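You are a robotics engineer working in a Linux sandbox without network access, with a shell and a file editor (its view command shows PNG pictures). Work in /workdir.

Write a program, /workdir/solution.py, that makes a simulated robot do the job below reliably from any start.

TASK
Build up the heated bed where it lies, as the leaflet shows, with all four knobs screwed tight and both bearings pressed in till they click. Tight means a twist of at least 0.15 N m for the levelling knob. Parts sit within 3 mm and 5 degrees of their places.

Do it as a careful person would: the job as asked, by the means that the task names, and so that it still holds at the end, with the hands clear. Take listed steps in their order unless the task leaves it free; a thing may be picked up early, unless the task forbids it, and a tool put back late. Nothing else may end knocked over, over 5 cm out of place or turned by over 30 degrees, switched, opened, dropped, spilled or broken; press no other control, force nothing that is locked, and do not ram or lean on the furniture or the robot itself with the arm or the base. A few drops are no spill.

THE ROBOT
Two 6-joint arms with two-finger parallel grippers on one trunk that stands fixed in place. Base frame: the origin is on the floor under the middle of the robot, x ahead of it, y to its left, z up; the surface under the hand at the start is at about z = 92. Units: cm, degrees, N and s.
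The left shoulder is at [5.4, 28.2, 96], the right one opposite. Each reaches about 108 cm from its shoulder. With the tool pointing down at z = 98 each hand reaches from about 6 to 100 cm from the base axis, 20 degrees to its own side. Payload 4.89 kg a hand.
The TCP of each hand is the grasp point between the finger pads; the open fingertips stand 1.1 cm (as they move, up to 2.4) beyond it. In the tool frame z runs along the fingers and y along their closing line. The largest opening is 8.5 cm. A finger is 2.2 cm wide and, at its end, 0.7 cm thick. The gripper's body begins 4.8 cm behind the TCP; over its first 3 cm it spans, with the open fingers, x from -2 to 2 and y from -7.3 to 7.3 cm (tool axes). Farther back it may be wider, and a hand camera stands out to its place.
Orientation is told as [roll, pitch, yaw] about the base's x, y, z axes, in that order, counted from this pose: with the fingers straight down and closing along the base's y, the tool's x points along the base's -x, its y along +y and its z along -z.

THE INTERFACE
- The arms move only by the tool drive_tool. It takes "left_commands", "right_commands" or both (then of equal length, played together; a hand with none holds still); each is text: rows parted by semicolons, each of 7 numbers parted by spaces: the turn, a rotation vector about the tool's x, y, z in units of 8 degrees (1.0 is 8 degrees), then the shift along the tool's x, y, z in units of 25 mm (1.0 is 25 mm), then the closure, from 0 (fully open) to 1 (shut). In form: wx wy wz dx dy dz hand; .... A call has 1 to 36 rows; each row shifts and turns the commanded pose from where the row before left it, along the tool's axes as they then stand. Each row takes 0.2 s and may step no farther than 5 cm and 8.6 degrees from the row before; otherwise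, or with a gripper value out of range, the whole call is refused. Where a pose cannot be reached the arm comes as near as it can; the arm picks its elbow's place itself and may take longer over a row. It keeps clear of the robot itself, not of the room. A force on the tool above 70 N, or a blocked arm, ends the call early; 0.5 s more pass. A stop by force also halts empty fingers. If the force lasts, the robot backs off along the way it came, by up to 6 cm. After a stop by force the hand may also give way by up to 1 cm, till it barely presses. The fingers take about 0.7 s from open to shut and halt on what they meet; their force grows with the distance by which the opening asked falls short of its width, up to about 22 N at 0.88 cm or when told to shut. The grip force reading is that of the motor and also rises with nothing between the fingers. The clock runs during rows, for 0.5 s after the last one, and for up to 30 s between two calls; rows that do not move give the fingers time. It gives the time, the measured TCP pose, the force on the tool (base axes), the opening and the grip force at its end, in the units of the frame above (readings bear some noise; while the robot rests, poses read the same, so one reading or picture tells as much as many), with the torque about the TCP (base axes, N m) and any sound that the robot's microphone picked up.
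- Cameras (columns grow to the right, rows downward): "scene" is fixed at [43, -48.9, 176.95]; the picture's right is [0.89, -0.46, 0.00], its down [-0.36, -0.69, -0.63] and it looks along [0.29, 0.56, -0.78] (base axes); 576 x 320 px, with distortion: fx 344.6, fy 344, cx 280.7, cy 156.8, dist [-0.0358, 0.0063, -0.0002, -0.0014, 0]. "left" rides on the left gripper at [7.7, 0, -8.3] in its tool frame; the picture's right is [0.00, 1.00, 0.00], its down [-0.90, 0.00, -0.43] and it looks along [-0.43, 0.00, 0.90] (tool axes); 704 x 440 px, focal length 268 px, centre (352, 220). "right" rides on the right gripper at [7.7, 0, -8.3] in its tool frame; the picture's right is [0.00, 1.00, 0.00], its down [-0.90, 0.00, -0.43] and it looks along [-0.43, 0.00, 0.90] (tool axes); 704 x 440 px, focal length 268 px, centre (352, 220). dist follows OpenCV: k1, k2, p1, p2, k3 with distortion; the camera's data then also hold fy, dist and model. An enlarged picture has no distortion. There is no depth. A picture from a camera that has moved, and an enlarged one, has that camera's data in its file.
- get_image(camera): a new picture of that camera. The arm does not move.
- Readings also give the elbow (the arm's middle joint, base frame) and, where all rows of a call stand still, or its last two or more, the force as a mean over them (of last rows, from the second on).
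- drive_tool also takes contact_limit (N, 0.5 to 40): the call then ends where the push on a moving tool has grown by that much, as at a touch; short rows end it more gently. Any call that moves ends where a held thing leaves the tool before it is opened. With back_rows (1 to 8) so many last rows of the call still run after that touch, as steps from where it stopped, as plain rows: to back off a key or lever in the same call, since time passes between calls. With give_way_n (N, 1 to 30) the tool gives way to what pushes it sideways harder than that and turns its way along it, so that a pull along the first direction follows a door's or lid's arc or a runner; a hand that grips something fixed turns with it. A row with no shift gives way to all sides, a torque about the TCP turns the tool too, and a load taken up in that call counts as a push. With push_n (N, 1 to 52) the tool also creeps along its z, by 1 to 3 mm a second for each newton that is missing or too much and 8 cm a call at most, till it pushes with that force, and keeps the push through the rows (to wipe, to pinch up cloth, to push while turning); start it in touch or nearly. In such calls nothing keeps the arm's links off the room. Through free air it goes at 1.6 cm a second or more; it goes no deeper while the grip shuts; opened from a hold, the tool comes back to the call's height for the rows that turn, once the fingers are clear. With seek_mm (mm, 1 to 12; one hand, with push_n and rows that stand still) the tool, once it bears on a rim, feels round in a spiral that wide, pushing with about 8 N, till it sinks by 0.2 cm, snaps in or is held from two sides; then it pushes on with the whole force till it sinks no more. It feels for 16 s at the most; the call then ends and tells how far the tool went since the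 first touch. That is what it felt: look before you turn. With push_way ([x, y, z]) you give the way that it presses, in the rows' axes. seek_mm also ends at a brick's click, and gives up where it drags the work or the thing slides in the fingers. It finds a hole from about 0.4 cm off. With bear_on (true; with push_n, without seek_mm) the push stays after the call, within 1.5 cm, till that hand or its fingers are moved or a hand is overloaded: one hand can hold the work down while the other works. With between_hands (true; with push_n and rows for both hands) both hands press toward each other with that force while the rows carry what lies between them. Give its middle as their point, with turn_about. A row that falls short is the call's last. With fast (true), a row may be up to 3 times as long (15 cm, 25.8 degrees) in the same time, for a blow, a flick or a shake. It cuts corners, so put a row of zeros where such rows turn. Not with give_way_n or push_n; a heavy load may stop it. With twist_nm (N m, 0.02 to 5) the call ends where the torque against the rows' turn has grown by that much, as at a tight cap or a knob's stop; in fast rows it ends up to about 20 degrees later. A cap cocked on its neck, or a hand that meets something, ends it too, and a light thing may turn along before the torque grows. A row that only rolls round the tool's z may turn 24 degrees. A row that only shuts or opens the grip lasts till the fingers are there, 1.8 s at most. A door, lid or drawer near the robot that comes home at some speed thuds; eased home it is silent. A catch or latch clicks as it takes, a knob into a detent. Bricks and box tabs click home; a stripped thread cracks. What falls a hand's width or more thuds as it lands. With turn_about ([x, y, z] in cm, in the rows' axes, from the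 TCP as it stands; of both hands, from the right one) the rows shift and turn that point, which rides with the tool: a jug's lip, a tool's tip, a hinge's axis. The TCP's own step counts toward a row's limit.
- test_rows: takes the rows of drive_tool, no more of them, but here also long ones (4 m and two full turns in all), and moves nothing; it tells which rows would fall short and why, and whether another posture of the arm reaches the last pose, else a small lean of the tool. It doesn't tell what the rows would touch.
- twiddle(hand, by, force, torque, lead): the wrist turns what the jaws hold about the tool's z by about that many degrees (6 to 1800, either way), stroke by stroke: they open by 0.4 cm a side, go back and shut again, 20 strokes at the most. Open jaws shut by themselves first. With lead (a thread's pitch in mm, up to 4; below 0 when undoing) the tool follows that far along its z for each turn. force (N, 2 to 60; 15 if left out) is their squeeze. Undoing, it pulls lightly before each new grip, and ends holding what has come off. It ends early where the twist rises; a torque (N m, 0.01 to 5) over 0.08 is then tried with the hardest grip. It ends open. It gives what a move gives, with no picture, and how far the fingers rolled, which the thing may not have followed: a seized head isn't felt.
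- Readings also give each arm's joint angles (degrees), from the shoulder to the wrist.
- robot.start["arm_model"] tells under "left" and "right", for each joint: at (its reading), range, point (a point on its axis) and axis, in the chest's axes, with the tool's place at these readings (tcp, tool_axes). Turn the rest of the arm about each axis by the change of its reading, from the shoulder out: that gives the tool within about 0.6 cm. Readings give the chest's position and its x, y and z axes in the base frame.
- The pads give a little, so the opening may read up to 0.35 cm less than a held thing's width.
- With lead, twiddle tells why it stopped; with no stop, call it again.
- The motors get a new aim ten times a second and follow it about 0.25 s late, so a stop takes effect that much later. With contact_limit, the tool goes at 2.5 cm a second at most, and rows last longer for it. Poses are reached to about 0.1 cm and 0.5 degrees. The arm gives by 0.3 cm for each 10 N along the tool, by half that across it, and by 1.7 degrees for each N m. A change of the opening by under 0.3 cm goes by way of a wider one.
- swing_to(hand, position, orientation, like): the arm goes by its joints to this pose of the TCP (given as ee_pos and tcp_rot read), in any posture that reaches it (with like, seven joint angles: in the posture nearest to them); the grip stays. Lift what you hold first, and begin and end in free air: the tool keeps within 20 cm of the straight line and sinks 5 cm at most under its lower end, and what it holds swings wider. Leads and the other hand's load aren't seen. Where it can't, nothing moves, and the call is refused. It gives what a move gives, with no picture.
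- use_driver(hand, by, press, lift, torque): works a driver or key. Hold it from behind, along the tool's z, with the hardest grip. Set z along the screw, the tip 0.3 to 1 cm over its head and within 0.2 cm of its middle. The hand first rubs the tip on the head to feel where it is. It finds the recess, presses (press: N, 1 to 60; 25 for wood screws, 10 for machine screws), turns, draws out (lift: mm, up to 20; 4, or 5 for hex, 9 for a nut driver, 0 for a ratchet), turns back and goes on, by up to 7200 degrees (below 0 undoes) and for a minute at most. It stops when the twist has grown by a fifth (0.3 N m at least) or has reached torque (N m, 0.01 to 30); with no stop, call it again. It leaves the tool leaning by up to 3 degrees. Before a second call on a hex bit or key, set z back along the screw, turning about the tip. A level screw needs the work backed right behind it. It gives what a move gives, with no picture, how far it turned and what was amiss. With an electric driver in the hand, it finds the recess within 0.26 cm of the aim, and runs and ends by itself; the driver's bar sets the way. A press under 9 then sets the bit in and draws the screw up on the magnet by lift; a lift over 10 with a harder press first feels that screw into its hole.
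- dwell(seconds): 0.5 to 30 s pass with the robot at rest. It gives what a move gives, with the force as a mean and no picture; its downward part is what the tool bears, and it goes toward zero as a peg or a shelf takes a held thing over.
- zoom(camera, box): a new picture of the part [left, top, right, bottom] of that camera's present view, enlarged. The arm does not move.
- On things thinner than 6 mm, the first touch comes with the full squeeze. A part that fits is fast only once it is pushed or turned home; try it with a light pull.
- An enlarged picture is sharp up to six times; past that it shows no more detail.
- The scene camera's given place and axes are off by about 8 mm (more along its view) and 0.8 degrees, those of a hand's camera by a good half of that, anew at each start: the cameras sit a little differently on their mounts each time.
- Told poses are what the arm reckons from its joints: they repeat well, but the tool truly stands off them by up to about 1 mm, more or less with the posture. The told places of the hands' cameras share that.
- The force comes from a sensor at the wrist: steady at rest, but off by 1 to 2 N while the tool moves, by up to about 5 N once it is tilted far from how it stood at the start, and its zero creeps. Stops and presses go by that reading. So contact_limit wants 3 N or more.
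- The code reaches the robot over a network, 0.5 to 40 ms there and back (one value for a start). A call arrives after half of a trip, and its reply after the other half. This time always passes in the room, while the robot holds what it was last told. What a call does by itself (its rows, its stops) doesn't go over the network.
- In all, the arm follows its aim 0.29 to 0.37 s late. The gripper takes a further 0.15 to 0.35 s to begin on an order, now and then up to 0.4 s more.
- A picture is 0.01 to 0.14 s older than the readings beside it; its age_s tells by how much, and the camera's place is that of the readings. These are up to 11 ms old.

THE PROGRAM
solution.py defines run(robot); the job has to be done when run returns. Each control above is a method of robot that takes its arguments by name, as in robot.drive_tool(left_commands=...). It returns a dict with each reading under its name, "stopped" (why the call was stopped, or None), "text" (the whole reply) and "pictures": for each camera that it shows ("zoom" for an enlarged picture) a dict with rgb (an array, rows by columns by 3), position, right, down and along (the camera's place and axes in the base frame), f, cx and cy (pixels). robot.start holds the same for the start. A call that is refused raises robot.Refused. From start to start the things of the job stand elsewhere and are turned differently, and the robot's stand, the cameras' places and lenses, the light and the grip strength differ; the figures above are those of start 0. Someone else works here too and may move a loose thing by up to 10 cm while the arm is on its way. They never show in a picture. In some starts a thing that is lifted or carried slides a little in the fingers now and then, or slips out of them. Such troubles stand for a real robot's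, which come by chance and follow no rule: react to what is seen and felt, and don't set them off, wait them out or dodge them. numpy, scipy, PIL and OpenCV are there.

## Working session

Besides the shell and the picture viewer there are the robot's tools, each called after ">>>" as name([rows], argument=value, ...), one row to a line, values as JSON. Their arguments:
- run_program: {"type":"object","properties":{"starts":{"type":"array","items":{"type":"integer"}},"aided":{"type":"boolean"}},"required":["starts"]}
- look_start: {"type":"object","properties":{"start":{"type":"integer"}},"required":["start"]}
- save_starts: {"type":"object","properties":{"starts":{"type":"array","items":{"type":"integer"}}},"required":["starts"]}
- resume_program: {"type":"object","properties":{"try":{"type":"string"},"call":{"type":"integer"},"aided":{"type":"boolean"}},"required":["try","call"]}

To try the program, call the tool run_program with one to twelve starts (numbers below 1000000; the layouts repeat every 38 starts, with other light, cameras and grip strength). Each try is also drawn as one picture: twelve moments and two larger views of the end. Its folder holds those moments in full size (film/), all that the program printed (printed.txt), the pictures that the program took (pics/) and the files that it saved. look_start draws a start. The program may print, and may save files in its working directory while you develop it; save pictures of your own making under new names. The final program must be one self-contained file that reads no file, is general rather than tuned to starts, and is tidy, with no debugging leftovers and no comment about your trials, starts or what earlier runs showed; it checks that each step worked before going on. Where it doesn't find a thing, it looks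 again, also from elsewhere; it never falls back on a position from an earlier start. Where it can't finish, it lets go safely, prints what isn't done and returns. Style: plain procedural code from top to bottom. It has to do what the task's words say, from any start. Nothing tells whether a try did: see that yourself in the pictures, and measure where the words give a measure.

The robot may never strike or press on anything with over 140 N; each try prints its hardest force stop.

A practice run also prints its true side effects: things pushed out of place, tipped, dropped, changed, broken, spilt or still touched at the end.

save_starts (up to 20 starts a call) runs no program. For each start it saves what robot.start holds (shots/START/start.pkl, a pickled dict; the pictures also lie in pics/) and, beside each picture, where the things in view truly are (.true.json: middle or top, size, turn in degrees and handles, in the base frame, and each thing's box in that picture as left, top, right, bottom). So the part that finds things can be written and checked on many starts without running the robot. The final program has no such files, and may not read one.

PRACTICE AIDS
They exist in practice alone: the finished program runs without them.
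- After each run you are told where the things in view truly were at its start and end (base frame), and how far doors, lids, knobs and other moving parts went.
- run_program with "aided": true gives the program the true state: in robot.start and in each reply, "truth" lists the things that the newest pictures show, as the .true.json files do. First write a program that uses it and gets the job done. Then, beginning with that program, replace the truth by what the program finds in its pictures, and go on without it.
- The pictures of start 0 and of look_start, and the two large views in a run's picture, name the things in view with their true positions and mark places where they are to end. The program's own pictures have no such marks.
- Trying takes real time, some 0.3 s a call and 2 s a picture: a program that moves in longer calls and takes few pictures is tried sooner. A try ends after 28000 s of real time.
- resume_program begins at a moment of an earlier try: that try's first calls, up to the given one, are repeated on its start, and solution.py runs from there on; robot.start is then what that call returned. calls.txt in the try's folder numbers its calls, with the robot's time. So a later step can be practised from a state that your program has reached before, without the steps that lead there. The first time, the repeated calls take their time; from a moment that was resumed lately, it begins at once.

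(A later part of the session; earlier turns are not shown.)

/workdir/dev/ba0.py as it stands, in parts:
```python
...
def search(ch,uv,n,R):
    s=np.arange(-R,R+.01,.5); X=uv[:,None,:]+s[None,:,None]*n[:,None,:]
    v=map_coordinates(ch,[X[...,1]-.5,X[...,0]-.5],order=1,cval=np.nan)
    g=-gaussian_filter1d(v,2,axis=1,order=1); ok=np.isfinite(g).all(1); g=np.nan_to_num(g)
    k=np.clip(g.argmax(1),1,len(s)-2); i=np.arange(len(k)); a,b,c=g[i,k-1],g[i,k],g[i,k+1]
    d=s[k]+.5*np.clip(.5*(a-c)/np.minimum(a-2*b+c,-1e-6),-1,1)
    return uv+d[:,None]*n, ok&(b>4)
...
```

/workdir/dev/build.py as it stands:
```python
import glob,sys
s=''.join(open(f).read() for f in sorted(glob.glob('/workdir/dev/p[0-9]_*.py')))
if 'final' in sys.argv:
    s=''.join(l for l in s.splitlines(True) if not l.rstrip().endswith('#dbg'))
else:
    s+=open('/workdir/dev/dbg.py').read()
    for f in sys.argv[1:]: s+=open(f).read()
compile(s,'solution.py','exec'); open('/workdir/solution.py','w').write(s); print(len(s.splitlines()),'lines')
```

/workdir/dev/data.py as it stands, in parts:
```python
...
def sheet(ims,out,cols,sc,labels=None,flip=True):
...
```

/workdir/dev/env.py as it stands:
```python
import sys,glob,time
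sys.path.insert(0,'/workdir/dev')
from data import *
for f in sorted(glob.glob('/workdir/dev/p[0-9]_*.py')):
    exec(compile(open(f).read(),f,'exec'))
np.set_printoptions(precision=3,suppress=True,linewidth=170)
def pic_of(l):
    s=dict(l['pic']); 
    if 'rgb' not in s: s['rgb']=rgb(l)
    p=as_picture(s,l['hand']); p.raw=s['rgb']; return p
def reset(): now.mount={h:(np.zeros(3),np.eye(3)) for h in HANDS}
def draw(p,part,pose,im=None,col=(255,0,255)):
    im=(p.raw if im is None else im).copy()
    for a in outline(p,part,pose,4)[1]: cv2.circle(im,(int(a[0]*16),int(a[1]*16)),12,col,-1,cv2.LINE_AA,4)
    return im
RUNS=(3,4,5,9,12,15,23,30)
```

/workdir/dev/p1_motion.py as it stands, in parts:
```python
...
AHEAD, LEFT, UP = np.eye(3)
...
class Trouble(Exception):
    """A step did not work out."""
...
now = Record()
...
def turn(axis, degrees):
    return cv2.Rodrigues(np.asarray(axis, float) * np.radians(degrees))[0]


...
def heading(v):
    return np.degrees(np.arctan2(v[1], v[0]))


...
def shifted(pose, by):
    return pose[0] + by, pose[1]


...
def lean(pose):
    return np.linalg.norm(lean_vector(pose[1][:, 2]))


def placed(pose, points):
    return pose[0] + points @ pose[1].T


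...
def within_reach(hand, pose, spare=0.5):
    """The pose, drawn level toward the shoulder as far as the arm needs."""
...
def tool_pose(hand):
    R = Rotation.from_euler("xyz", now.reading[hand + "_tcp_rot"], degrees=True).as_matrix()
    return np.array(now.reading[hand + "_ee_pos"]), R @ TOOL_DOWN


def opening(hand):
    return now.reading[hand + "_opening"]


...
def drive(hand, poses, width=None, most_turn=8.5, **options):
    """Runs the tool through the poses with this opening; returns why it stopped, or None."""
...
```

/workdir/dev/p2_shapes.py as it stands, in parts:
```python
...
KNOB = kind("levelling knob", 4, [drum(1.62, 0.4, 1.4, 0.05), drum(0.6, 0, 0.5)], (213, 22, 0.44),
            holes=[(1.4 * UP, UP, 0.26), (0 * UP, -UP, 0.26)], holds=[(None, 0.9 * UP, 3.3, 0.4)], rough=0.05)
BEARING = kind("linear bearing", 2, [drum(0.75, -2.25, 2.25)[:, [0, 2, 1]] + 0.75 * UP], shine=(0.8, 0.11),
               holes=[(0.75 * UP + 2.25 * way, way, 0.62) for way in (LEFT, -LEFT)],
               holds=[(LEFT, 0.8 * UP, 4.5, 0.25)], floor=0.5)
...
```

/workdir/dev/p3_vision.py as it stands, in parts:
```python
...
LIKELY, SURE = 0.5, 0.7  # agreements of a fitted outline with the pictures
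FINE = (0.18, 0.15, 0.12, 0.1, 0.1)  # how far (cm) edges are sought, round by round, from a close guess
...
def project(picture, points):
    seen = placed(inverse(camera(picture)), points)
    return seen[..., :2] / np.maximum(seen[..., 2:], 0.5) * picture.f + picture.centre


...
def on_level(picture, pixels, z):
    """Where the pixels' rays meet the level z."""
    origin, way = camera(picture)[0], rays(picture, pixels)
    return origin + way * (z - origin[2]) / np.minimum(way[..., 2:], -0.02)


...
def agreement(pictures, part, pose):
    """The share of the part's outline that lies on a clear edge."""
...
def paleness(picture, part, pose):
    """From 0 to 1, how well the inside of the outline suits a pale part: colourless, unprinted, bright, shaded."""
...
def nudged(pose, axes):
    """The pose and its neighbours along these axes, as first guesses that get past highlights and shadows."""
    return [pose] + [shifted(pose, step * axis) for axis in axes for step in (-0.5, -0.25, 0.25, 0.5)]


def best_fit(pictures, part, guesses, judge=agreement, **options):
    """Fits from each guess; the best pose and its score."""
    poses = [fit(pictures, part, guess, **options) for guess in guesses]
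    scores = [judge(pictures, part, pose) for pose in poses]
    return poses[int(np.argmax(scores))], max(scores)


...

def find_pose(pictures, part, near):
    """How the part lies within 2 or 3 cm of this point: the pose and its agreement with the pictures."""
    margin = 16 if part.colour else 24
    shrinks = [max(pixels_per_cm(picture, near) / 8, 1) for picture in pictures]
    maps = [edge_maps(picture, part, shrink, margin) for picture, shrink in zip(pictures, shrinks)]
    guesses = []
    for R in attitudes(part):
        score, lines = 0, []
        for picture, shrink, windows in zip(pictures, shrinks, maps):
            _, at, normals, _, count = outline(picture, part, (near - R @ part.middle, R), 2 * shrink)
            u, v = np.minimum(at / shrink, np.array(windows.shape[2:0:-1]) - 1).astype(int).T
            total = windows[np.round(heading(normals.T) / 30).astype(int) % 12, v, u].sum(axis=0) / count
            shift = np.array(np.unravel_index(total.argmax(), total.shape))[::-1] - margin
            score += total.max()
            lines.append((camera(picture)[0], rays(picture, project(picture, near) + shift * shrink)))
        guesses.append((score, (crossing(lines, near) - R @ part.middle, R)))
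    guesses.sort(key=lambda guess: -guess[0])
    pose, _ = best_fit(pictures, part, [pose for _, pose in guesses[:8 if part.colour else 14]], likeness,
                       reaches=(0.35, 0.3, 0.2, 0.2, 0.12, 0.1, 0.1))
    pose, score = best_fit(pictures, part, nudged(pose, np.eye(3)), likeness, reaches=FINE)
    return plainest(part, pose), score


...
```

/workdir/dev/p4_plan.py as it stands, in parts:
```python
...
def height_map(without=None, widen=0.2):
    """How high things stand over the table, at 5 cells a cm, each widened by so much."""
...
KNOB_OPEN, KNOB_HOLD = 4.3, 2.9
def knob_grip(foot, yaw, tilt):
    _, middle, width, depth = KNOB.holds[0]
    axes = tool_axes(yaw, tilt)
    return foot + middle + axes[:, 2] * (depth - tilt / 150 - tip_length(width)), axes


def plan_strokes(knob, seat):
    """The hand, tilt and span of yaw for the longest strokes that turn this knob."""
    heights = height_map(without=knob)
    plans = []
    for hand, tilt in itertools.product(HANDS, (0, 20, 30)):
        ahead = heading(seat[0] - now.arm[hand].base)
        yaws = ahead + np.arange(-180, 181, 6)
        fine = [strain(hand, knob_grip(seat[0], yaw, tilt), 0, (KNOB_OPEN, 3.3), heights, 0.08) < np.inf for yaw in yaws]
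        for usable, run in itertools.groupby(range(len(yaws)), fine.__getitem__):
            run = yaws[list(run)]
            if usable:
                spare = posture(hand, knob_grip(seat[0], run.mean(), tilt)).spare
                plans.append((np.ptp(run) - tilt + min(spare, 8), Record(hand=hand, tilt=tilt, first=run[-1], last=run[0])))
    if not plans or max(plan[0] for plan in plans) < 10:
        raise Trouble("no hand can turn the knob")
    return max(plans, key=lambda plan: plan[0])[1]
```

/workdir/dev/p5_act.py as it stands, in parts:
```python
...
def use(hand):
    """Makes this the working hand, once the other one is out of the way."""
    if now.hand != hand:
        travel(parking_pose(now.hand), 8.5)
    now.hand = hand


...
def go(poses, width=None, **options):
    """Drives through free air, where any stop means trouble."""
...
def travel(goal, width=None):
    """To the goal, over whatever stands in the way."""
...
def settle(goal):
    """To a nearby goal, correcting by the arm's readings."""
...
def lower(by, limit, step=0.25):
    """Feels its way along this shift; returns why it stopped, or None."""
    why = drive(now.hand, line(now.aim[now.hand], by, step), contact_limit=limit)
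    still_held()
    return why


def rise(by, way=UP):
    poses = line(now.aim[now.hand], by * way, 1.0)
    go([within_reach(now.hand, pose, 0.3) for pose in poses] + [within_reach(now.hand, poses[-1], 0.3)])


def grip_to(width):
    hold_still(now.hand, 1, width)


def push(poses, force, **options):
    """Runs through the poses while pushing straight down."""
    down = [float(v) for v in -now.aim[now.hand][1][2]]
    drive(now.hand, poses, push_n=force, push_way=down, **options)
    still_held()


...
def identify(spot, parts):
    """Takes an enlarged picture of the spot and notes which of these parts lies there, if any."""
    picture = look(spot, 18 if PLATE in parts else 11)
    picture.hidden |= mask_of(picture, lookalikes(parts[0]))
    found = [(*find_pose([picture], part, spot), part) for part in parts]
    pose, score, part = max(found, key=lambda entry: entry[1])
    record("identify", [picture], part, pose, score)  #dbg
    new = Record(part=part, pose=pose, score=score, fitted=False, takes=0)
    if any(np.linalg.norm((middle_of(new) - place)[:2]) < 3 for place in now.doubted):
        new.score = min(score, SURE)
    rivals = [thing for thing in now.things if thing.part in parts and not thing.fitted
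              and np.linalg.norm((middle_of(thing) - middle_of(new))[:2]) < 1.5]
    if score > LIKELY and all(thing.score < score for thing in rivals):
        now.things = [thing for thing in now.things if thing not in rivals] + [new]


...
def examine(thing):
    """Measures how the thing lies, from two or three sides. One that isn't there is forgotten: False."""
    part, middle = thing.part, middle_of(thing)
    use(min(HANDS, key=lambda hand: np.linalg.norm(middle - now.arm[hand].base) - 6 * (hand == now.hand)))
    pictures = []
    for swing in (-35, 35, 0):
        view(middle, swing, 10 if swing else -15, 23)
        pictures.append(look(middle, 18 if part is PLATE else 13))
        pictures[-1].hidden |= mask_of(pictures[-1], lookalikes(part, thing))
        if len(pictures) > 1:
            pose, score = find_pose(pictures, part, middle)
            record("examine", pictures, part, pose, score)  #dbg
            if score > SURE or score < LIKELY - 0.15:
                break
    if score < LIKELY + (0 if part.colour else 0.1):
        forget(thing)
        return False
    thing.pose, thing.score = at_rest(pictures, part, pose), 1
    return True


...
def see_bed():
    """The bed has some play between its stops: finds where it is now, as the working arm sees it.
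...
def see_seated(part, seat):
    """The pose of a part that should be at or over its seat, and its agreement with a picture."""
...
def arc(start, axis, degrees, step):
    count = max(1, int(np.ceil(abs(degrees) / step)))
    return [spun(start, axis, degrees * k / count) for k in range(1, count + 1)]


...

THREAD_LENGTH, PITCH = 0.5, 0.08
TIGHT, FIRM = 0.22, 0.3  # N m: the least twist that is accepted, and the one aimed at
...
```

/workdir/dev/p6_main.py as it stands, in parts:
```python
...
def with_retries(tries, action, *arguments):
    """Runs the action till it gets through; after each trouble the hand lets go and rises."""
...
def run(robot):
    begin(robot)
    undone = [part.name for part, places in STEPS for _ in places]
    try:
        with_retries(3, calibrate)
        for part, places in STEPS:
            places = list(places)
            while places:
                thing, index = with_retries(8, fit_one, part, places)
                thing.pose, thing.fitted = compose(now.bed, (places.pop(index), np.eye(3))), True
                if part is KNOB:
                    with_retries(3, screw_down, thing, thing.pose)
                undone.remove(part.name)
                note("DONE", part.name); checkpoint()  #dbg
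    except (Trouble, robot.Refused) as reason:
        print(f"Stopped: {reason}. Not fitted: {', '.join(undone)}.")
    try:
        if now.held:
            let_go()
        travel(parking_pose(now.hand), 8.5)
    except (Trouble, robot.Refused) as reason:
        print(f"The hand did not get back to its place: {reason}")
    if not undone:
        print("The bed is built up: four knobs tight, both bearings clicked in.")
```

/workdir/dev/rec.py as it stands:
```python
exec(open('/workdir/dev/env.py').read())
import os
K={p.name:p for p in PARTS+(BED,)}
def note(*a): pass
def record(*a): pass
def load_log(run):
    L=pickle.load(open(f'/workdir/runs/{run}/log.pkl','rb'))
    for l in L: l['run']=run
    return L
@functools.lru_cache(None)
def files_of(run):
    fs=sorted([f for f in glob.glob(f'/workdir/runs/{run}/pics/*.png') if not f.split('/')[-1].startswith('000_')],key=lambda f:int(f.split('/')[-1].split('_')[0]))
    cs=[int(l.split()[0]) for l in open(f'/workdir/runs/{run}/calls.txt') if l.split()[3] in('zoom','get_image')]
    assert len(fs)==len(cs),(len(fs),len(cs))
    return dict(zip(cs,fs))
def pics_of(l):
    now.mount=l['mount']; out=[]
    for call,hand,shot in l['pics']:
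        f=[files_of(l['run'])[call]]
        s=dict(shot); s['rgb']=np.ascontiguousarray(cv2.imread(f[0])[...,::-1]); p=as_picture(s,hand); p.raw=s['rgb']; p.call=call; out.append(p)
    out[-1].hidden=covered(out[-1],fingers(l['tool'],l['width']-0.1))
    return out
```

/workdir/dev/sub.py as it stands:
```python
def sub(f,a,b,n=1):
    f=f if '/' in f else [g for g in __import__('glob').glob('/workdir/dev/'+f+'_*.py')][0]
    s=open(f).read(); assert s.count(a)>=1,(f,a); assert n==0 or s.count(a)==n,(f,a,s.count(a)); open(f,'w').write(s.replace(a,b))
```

View /workdir/pics/a.png

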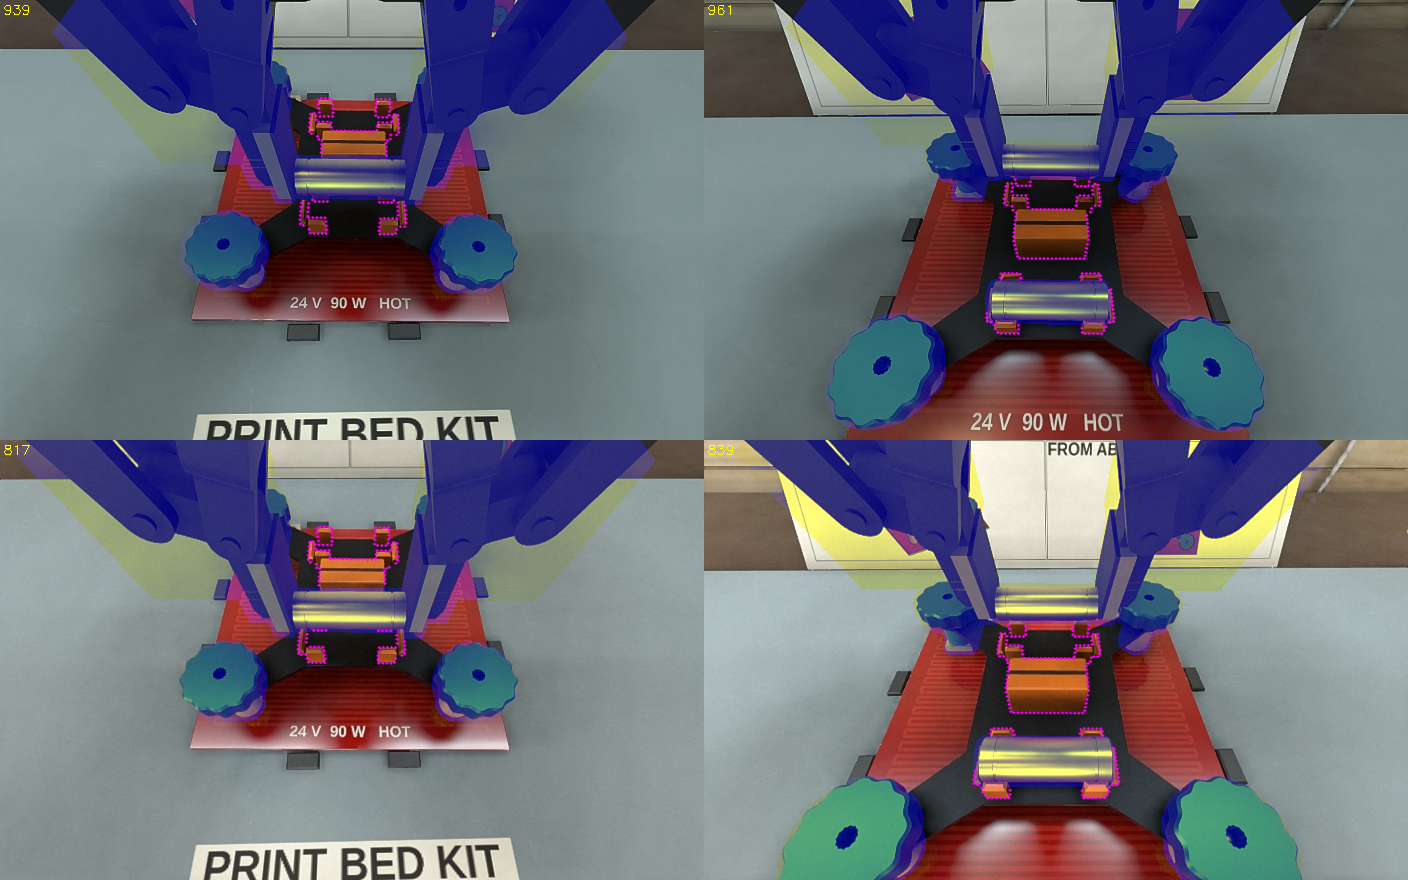

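```bash
cd /workdir; python - <<'E'
exec(open('dev/sub.py').read())
s=open('dev/p5_act.py').read()
i=s.index('THREAD_LENGTH, PITCH = 0.5, 0.08')
s=s[:i]+'''THREAD_LENGTH, THREAD_TURN = 0.5, 2250  # cm and degrees from where a knob starts down to the plate
TIGHT, FIRM = 0.22, 0.3  # N m: the least twist that is accepted, and the one aimed at


def twist(axis):
    """The torque on the tool about the vertical through this point, in N m."""
    lever = (tool_pose(now.hand)[0] - axis) / 100
    return now.reading[now.hand + "_wrist_torque"][2] + np.cross(lever, now.reading[now.hand + "_wrist_force"])[2]


def foot_of(knob):
    """Where the knob's foot is on its stud, going by how far it has been turned."""
    return knob.pose[0] + THREAD_LENGTH * max(0, 1 - knob.turned / THREAD_TURN) * UP


def swing_back(plan, foot, yaw):
    """Opens the fingers round the knob and turns them from this yaw back to the start of a stroke."""
    grip_to(KNOB_OPEN)
    now.aim[now.hand] = tool_pose(now.hand)
    poses = arc(knob_grip(foot, yaw, plan.tilt), foot, plan.first - yaw, 24)
    go(poses + poses[-1:], most_turn=25.5, fast=True)
    settle(poses[-1])


def grip_knob(width):
    grip_to(width)
    if opening(now.hand) < KNOB_HOLD + 0.1:
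        raise Trouble("there is no knob between the fingers")


def stroke(plan, knob, first):
    """Runs the knob on with a light grip. Returns by how much the fingers turned, and whether it grew stiff."""
    grip_knob(KNOB_HOLD)
    start, span, why = now.aim[now.hand], plan.first - plan.last, None
    if first:
        push(arc(start, knob.pose[0], -min(span, 96), 8), 4)
    else:
        step = (16 if plan.tilt else 23) / (1 if knob.turned < 0.75 * THREAD_TURN else 1.5)
        why = drive(now.hand, arc(start, knob.pose[0], -span, step), most_turn=24, twist_nm=0.12, fast=plan.tilt > 0)
    note("      stroke", round(knob.turned), twist(knob.pose[0]), now.reading[now.hand + "_wrist_force"], opening(plan.hand))  #dbg
    return (heading(start[1][:, 1]) - heading(tool_pose(now.hand)[1][:, 1]) + 10) % 360 - 10, bool(why)


def tighten(plan, knob):
    """Turns the knob on in small steps with the full grip, till the twist is firm or the stroke ends.
    Returns by how much the fingers turned, and the highest twist."""
    zero, twists = twist(knob.pose[0]), [0]
    grip_knob(0)
    while max(twists) < FIRM and 6 * len(twists) <= min(plan.first - plan.last, 96):
        go(arc(now.aim[now.hand], knob.pose[0], -6, 6))
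        twists.append(twist(knob.pose[0]) - zero)
    note("      twists", round(knob.turned), np.array(twists))  #dbg
    return 6 * (len(twists) - 1), max(twists)


def screw_down(knob):
    """Turns the knob, stroke by stroke, till it is down on the plate and has felt tight twice running."""
    plan = plan_strokes(knob)
    note("   strokes", vars(plan))  #dbg
    use(plan.hand)
    yaw = (plan.first + plan.last) / 2
    travel(within_reach(plan.hand, shifted(knob_grip(foot_of(knob), yaw, plan.tilt), 4 * UP)), KNOB_OPEN)
    see_bed()
    around = knob_grip(foot_of(knob), yaw, plan.tilt)
    settle(within_reach(plan.hand, shifted(around, 1.5 * UP), 0.3))
    if lower(around[0] - tool_pose(plan.hand)[0], 6, 0.4):
        raise Trouble("the fingers met something over the knob")
    begun, stiff, felt_tight = knob.turned, False, 0
    while felt_tight < 2:
        if knob.turned > max(begun, THREAD_TURN) + 900:
            raise Trouble("the knob turns without getting tight")
        swing_back(plan, foot_of(knob), yaw)
        if stiff:
            by, highest = tighten(plan, knob)
            stiff = highest > TIGHT and knob.turned > 0.85 * THREAD_TURN
            felt_tight = felt_tight + 1 if stiff else 0
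        else:
            by, stiff = stroke(plan, knob, first=knob.turned == begun)
        yaw, knob.turned = plan.first - by, knob.turned + max(by, 10)
    grip_to(KNOB_OPEN)
    rise(4.5)
    see_bed()
    pose, score = see_seated(KNOB, knob.pose)
    if score < LIKELY - 0.15 or pose[0][2] - knob.pose[0][2] > 0.3:
        raise Trouble("the knob is stiff but does not look down on the plate")
'''
open('dev/p5_act.py','w').write(s)
sub('p5','fitted=False, takes=0)','fitted=False, takes=0, turned=0)')
sub('p6','with_retries(3, screw_down, thing, thing.pose)','with_retries(3, screw_down, thing)')
sub('p4','''def plan_strokes(knob, seat):
    """The hand, tilt and span of yaw for the longest strokes that turn this knob."""
    heights = height_map(without=knob)
''','''def plan_strokes(knob):
    """The hand, tilt and span of yaw for the longest strokes that turn this knob."""
    heights, foot = height_map(without=knob), knob.pose[0]
''')
sub('p4','ahead = heading(seat[0] - now.arm[hand].base)','ahead = heading(foot - now.arm[hand].base)')
sub('p4','knob_grip(seat[0], yaw, tilt), 0, (KNOB_OPEN','knob_grip(foot, yaw, tilt), 0, (KNOB_OPEN')
sub('p4','knob_grip(seat[0], run.mean(), tilt)','knob_grip(foot, run.mean(), tilt)')
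E
python dev/build.py; cat > dev/t_ident.py <<'E'
exec(open('/workdir/dev/rec.py').read())
import re
out=[]
for run in sys.argv[1:]:
  txt=open(f'/workdir/runs/{run}/log.txt').read().splitlines()
  for l in load_log(run):
    if l['tag'] not in('identify','examine') or l['part'] not in('cable bracket','linear bearing') or l['score']<0.55: continue
    c=l['pics'][-1][0]; t=[x for x in txt if f' c{c} ' in x and l['tag'] in x][0]
    m=re.search(r'true \[([^\]]*)\]',t); err=np.array(m.group(1).split(),float) if m else np.ones(3)*99
    ps=pics_of(l); part=K[l['part']]; mid=placed(l['pose'],part.middle)
    near=on_level(ps[0],project(ps[0],mid),93.5) if l['tag']=='identify' else mid
    t0=time.time(); pose,score=find_pose(ps,part,near); e2=placed(pose,part.middle)-(mid-err)
    print(run[-7:],c,l['tag'],part.name[:5],f"old {l['score']:.2f} err {np.linalg.norm(err[:2]):.1f} | new {score:.2f} err {np.linalg.norm(e2[:2]):.1f} lean {lean(pose):.0f} {time.time()-t0:.1f}s")
E
python dev/t_ident.py 014_start21 014_start0 014_start14 011_start11 013_start30 | awk '($12>0.5 || $9<1.5)' 
```

```text
1599 lines
start21 39 identify linea old 0.81 err 0.2 | new 0.81 err 0.1 lean 1 0.4s
start21 40 identify linea old 0.82 err 0.1 | new 0.81 err 0.3 lean 1 0.4s
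start21 41 identify cable old 0.72 err 54.0 | new 0.70 err 54.2 lean 88 0.5s
start21 45 examine cable old 0.65 err 51.6 | new 0.36 err 52.6 lean 82 0.9s
start21 47 examine cable old 0.56 err 52.3 | new 0.33 err 51.9 lean 108 1.3s
start21 50 identify cable old 0.74 err 52.3 | new 0.67 err 51.8 lean 88 0.5s
start21 54 examine cable old 0.55 err 52.4 | new 0.26 err 50.2 lean 86 0.9s
start21 59 identify cable old 0.83 err 52.0 | new 0.00 err 52.1 lean 27 0.5s
start21 63 examine cable old 0.64 err 51.9 | new 0.30 err 51.0 lean 85 0.8s
start21 65 examine cable old 0.56 err 52.3 | new 0.25 err 54.2 lean 98 1.3s
start21 69 identify cable old 0.76 err 52.3 | new 0.59 err 54.9 lean 145 0.5s
start21 73 examine cable old 0.69 err 50.7 | new 0.25 err 52.3 lean 83 1.0s
start21 78 identify cable old 0.70 err 53.6 | new 0.56 err 54.9 lean 145 0.6s
start21 79 identify cable old 0.80 err 46.3 | new 0.23 err 47.3 lean 90 0.5s
start21 83 examine cable old 0.67 err 48.5 | new 0.16 err 48.7 lean 88 0.9s
start21 85 examine cable old 0.63 err 48.6 | new 0.18 err 47.0 lean 85 1.3s
start21 93 examine cable old 0.62 err 46.0 | new 0.24 err 46.7 lean 84 0.9s
start21 95 examine cable old 0.58 err 46.0 | new 0.16 err 46.5 lean 108 1.4s
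start21 98 identify cable old 0.93 err 0.8 | new 0.93 err 0.8 lean 1 0.5s
start21 102 examine cable old 0.91 err 0.1 | new 0.91 err 0.1 lean 1 0.9s
start21 117 examine cable old 0.84 err 0.0 | new 0.84 err 0.0 lean 1 1.0s
start21 639 examine linea old 0.83 err 0.0 | new 0.83 err 0.0 lean 1 0.8s
start21 659 examine linea old 0.90 err 0.0 | new 0.89 err 0.0 lean 1 0.7s
start21 705 examine linea old 0.69 err 2.9 | new 0.39 err 2.2 lean 4 0.7s
start21 707 examine linea old 0.59 err 2.7 | new 0.40 err 1.2 lean 3 1.2s
start21 716 identify linea old 0.60 err 9.0 | new 0.57 err 4.4 lean 4 0.5s
start21 720 identify linea old 0.60 err 10.2 | new 0.60 err 13.2 lean 6 0.3s
start21 723 identify linea old 0.59 err 10.3 | new 0.58 err 4.1 lean 4 0.4s
start21 724 identify linea old 0.67 err 7.9 | new 0.50 err 4.9 lean 4 0.5s
start21 725 identify linea old 0.64 err 5.5 | new 0.55 err 3.4 lean 3 0.5s
start21 726 identify linea old 0.70 err 11.5 | new 0.30 err 10.1 lean 4 0.4s
start21 730 examine linea old 0.62 err 10.1 | new 0.22 err 7.9 lean 1 0.8s
start21 732 examine linea old 0.62 err 10.3 | new 0.16 err 9.9 lean 5 1.0s
start21 737 examine linea old 0.77 err 10.0 | new 0.24 err 6.9 lean 6 0.7s
start21 742 examine linea old 0.72 err 10.0 | new 0.24 err 7.2 lean 6 0.8s
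start21 747 examine linea old 0.73 err 10.0 | new 0.22 err 11.3 lean 4 0.7s
start21 752 examine linea old 0.74 err 10.0 | new 0.22 err 11.2 lean 9 0.7s
start21 757 examine linea old 0.74 err 10.0 | new 0.28 err 7.5 lean 5 0.7s
start21 762 examine linea old 0.76 err 10.0 | new 0.25 err 7.1 lean 8 0.7s
_start0 38 identify linea old 0.83 err 0.1 | new 0.83 err 0.3 lean 1 0.4s
_start0 39 identify cable old 0.85 err 37.0 | new 0.66 err 38.2 lean 142 0.5s
_start0 40 identify linea old 0.80 err 0.3 | new 0.79 err 0.4 lean 1 0.4s
_start0 48 examine cable old 0.63 err 34.4 | new 0.28 err 35.8 lean 153 1.0s
_start0 50 examine cable old 0.58 err 38.2 | new 0.31 err 37.2 lean 93 1.5s
_start0 53 identify cable old 0.76 err 35.2 | new 0.64 err 35.8 lean 89 0.5s
_start0 57 examine cable old 0.62 err 37.1 | new 0.40 err 38.2 lean 145 0.9s
_start0 59 examine cable old 0.57 err 36.0 | new 0.44 err 38.2 lean 148 1.4s
_start0 62 identify cable old 0.83 err 26.4 | new 0.00 err 26.2 lean 33 0.5s
_start0 72 identify cable old 0.74 err 36.0 | new 0.66 err 36.1 lean 89 0.5s
_start0 76 examine cable old 0.60 err 34.4 | new 0.24 err 36.4 lean 107 0.9s
_start0 78 examine cable old 0.57 err 35.3 | new 0.37 err 38.5 lean 147 1.4s
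_start0 81 identify cable old 0.67 err 29.1 | new 0.68 err 27.4 lean 89 0.5s
_start0 82 identify cable old 0.86 err 0.2 | new 0.86 err 0.2 lean 0 0.6s
_start0 86 examine cable old 0.93 err 0.1 | new 0.93 err 0.1 lean 0 0.9s
_start0 101 examine cable old 0.88 err 0.1 | new 0.88 err 0.1 lean 0 0.9s
_start0 112 examine cable old 0.83 err 0.0 | new 0.84 err 0.0 lean 0 0.9s
_start0 649 examine linea old 0.80 err 0.1 | new 0.84 err 0.1 lean 1 0.7s
_start0 669 examine linea old 0.72 err 0.1 | new 0.83 err 0.1 lean 2 0.6s
start14 39 identify linea old 0.78 err 0.1 | new 0.80 err 0.3 lean 1 0.4s
start14 40 identify linea old 0.78 err 0.2 | new 0.78 err 0.4 lean 1 0.4s
start14 43 identify cable old 0.56 err 28.9 | new 0.49 err 29.9 lean 86 0.5s
start14 44 identify cable old 0.65 err 80.3 | new 0.51 err 79.9 lean 93 0.5s
start14 45 identify cable old 0.60 err 74.6 | new 0.00 err 73.2 lean 90 0.2s
start14 49 identify cable old 0.84 err 81.7 | new 0.45 err 81.5 lean 90 0.4s
start14 53 examine cable old 0.68 err 81.3 | new 0.16 err 81.2 lean 8 0.9s
start14 55 examine cable old 0.62 err 81.3 | new 0.27 err 80.7 lean 91 1.2s
start14 64 examine cable old 0.67 err 81.3 | new 0.15 err 81.3 lean 2 0.9s
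start14 66 examine cable old 0.59 err 81.3 | new 0.23 err 80.7 lean 90 1.2s
start14 69 identify cable old 0.58 err 29.0 | new 0.52 err 29.1 lean 71 0.4s
start14 70 identify cable old 0.64 err 80.3 | new 0.50 err 79.9 lean 92 0.5s
start14 74 identify cable old 0.83 err 52.4 | new 0.62 err 51.4 lean 90 0.5s
start14 79 examine cable old 0.62 err 49.7 | new 0.26 err 49.0 lean 86 0.9s
start14 84 identify cable old 0.95 err 0.9 | new 0.95 err 0.9 lean 1 0.5s
start14 88 examine cable old 0.93 err 0.0 | new 0.93 err 0.0 lean 1 0.9s
start14 597 examine linea old 0.82 err 0.1 | new 0.82 err 0.1 lean 0 0.7s
start14 619 examine linea old 0.81 err 0.0 | new 0.71 err 0.2 lean 15 0.7s
start11 39 identify cable old 0.68 err 0.2 | new 0.69 err 0.2 lean 0 0.5s
start11 40 identify linea old 0.82 err 0.1 | new 0.81 err 0.5 lean 1 0.4s
start11 41 identify linea old 0.82 err 0.2 | new 0.83 err 0.4 lean 1 0.4s
start11 42 identify cable old 0.61 err 36.4 | new 0.27 err 34.2 lean 24 0.5s
start11 43 identify cable old 0.65 err 38.0 | new 0.24 err 37.0 lean 102 0.5s
start11 44 identify cable old 0.59 err 35.0 | new 0.32 err 34.8 lean 141 0.5s
start11 46 identify cable old 0.57 err 39.5 | new 0.00 err 39.7 lean 90 0.2s
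start11 49 identify cable old 0.74 err 1.8 | new 0.77 err 0.1 lean 1 0.5s
start11 53 examine cable old 0.75 err 0.2 | new 0.75 err 0.2 lean 1 1.0s
start11 615 examine linea old 0.81 err 0.2 | new 0.81 err 0.2 lean 5 0.7s
start11 638 examine linea old 0.84 err 0.1 | new 0.85 err 0.1 lean 1 0.7s
start30 39 identify linea old 0.80 err 0.3 | new 0.83 err 0.1 lean 1 0.4s
start30 40 identify linea old 0.83 err 0.3 | new 0.83 err 0.2 lean 1 0.4s
start30 41 identify cable old 0.69 err 0.6 | new 0.78 err 0.2 lean 1 0.5s
start30 42 identify cable old 0.58 err 17.4 | new 0.27 err 15.8 lean 26 0.5s
start30 43 identify cable old 0.56 err 20.8 | new 0.22 err 20.3 lean 98 0.5s
start30 44 identify cable old 0.56 err 50.3 | new 0.38 err 46.8 lean 157 0.6s
start30 45 identify cable old 0.57 err 14.8 | new 0.31 err 14.1 lean 142 0.5s
start30 46 identify cable old 0.78 err 1.7 | new 0.79 err 0.2 lean 0 0.6s
start30 51 examine cable old 0.82 err 0.1 | new 0.82 err 0.1 lean 0 1.1s
```

```bash
cd /workdir; cat > /tmp/t.py <<'E'
exec(open('/workdir/dev/rec.py').read())
l=[l for l in load_log('014_start21') if l['pics'][-1][0]==707][0]; ps=pics_of(l)
g=(np.array([80.9,-0.2,96.7-0.75]),turn(UP,-1))
pose,s=best_fit(ps,BEARING,nudged(g,np.eye(3)),reaches=FINE)
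print(placed(pose,BEARING.middle),s,[(round(agreement([p],BEARING,pose),2),round(paleness(p,BEARING,pose),2)) for p in ps])
for near in ([80.9,-0.2,96.7],[81.1,0,96.1]):
    q,s=find_pose(ps,BEARING,np.array(near)); print(placed(q,BEARING.middle),s)
sheet([draw(p,BEARING,pose) for p in ps],'pics/a.png',3,.7,['']*3)
E
python /tmp/t.py
```

```text
[80.303 -0.19  96.777] 0.6883565764375544 [(0.69, np.float64(0.69)), (0.62, np.float64(0.05)), (0.75, np.float64(0.34))]
[80.607 -0.176 96.955] 0.3819958842410606
[80.903 -0.168 96.666] 0.6779253644676108
```

View /workdir/pics/a.png

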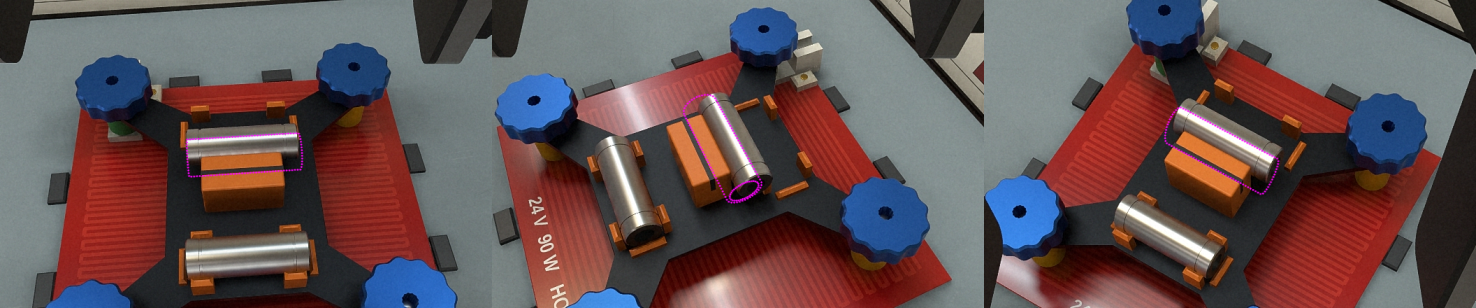

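```bash
cd /workdir; python - <<'E'
exec(open('dev/sub.py').read())
sub('p3','''    pose, _ = best_fit(pictures, part, [pose for _, pose in guesses[:8 if part.colour else 14]], likeness,
                       reaches=(0.35, 0.3, 0.2, 0.2, 0.12, 0.1, 0.1))
    pose, score = best_fit(pictures, part, nudged(pose, np.eye(3)), likeness, reaches=FINE)
''','''    guesses = [pose for _, pose in guesses[:8 if part.colour else 14]] + list(hunches)
    pose, score = best_fit(pictures, part, guesses, likeness, reaches=(0.35, 0.3, 0.2, 0.2, 0.12, 0.1, 0.1))
    for _ in range(3):
        before = score
        pose, score = best_fit(pictures, part, nudged(pose, np.eye(3)), likeness, reaches=FINE)
        if score < before + 0.03:
            break
''')
sub('p3','def find_pose(pictures, part, near):','def find_pose(pictures, part, near, hunches=()):')
sub('p5','pose, score = find_pose(pictures, part, middle)','pose, score = find_pose(pictures, part, middle, nudged(thing.pose, 2 * np.eye(3)))')
E
cat >> /tmp/t.py <<'E'
for p0 in ([79.6,-0.1,95.35],[81,0.5,96.2],[82.4,0,95.35]):
    g=(np.array(p0),turn(UP,3)); t0=time.time(); q,s=find_pose(ps,BEARING,placed(g,BEARING.middle),nudged(g,2*np.eye(3))); print(placed(q,BEARING.middle),s,time.time()-t0)
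E
python /tmp/t.py; python dev/build.py
```

```text
[80.303 -0.19  96.777] 0.6883565764375544 [(0.69, np.float64(0.69)), (0.62, np.float64(0.05)), (0.75, np.float64(0.34))]
[80.607 -0.176 96.955] 0.3819958842410606
[80.903 -0.168 96.666] 0.6779253644676108
[80.904 -0.165 96.662] 0.6735236315848337 2.11631441116333
[80.905 -0.166 96.662] 0.6738290817206168 2.492191791534424
[80.897 -0.167 96.663] 0.6737520920288399 1.541025161743164
1603 lines
```

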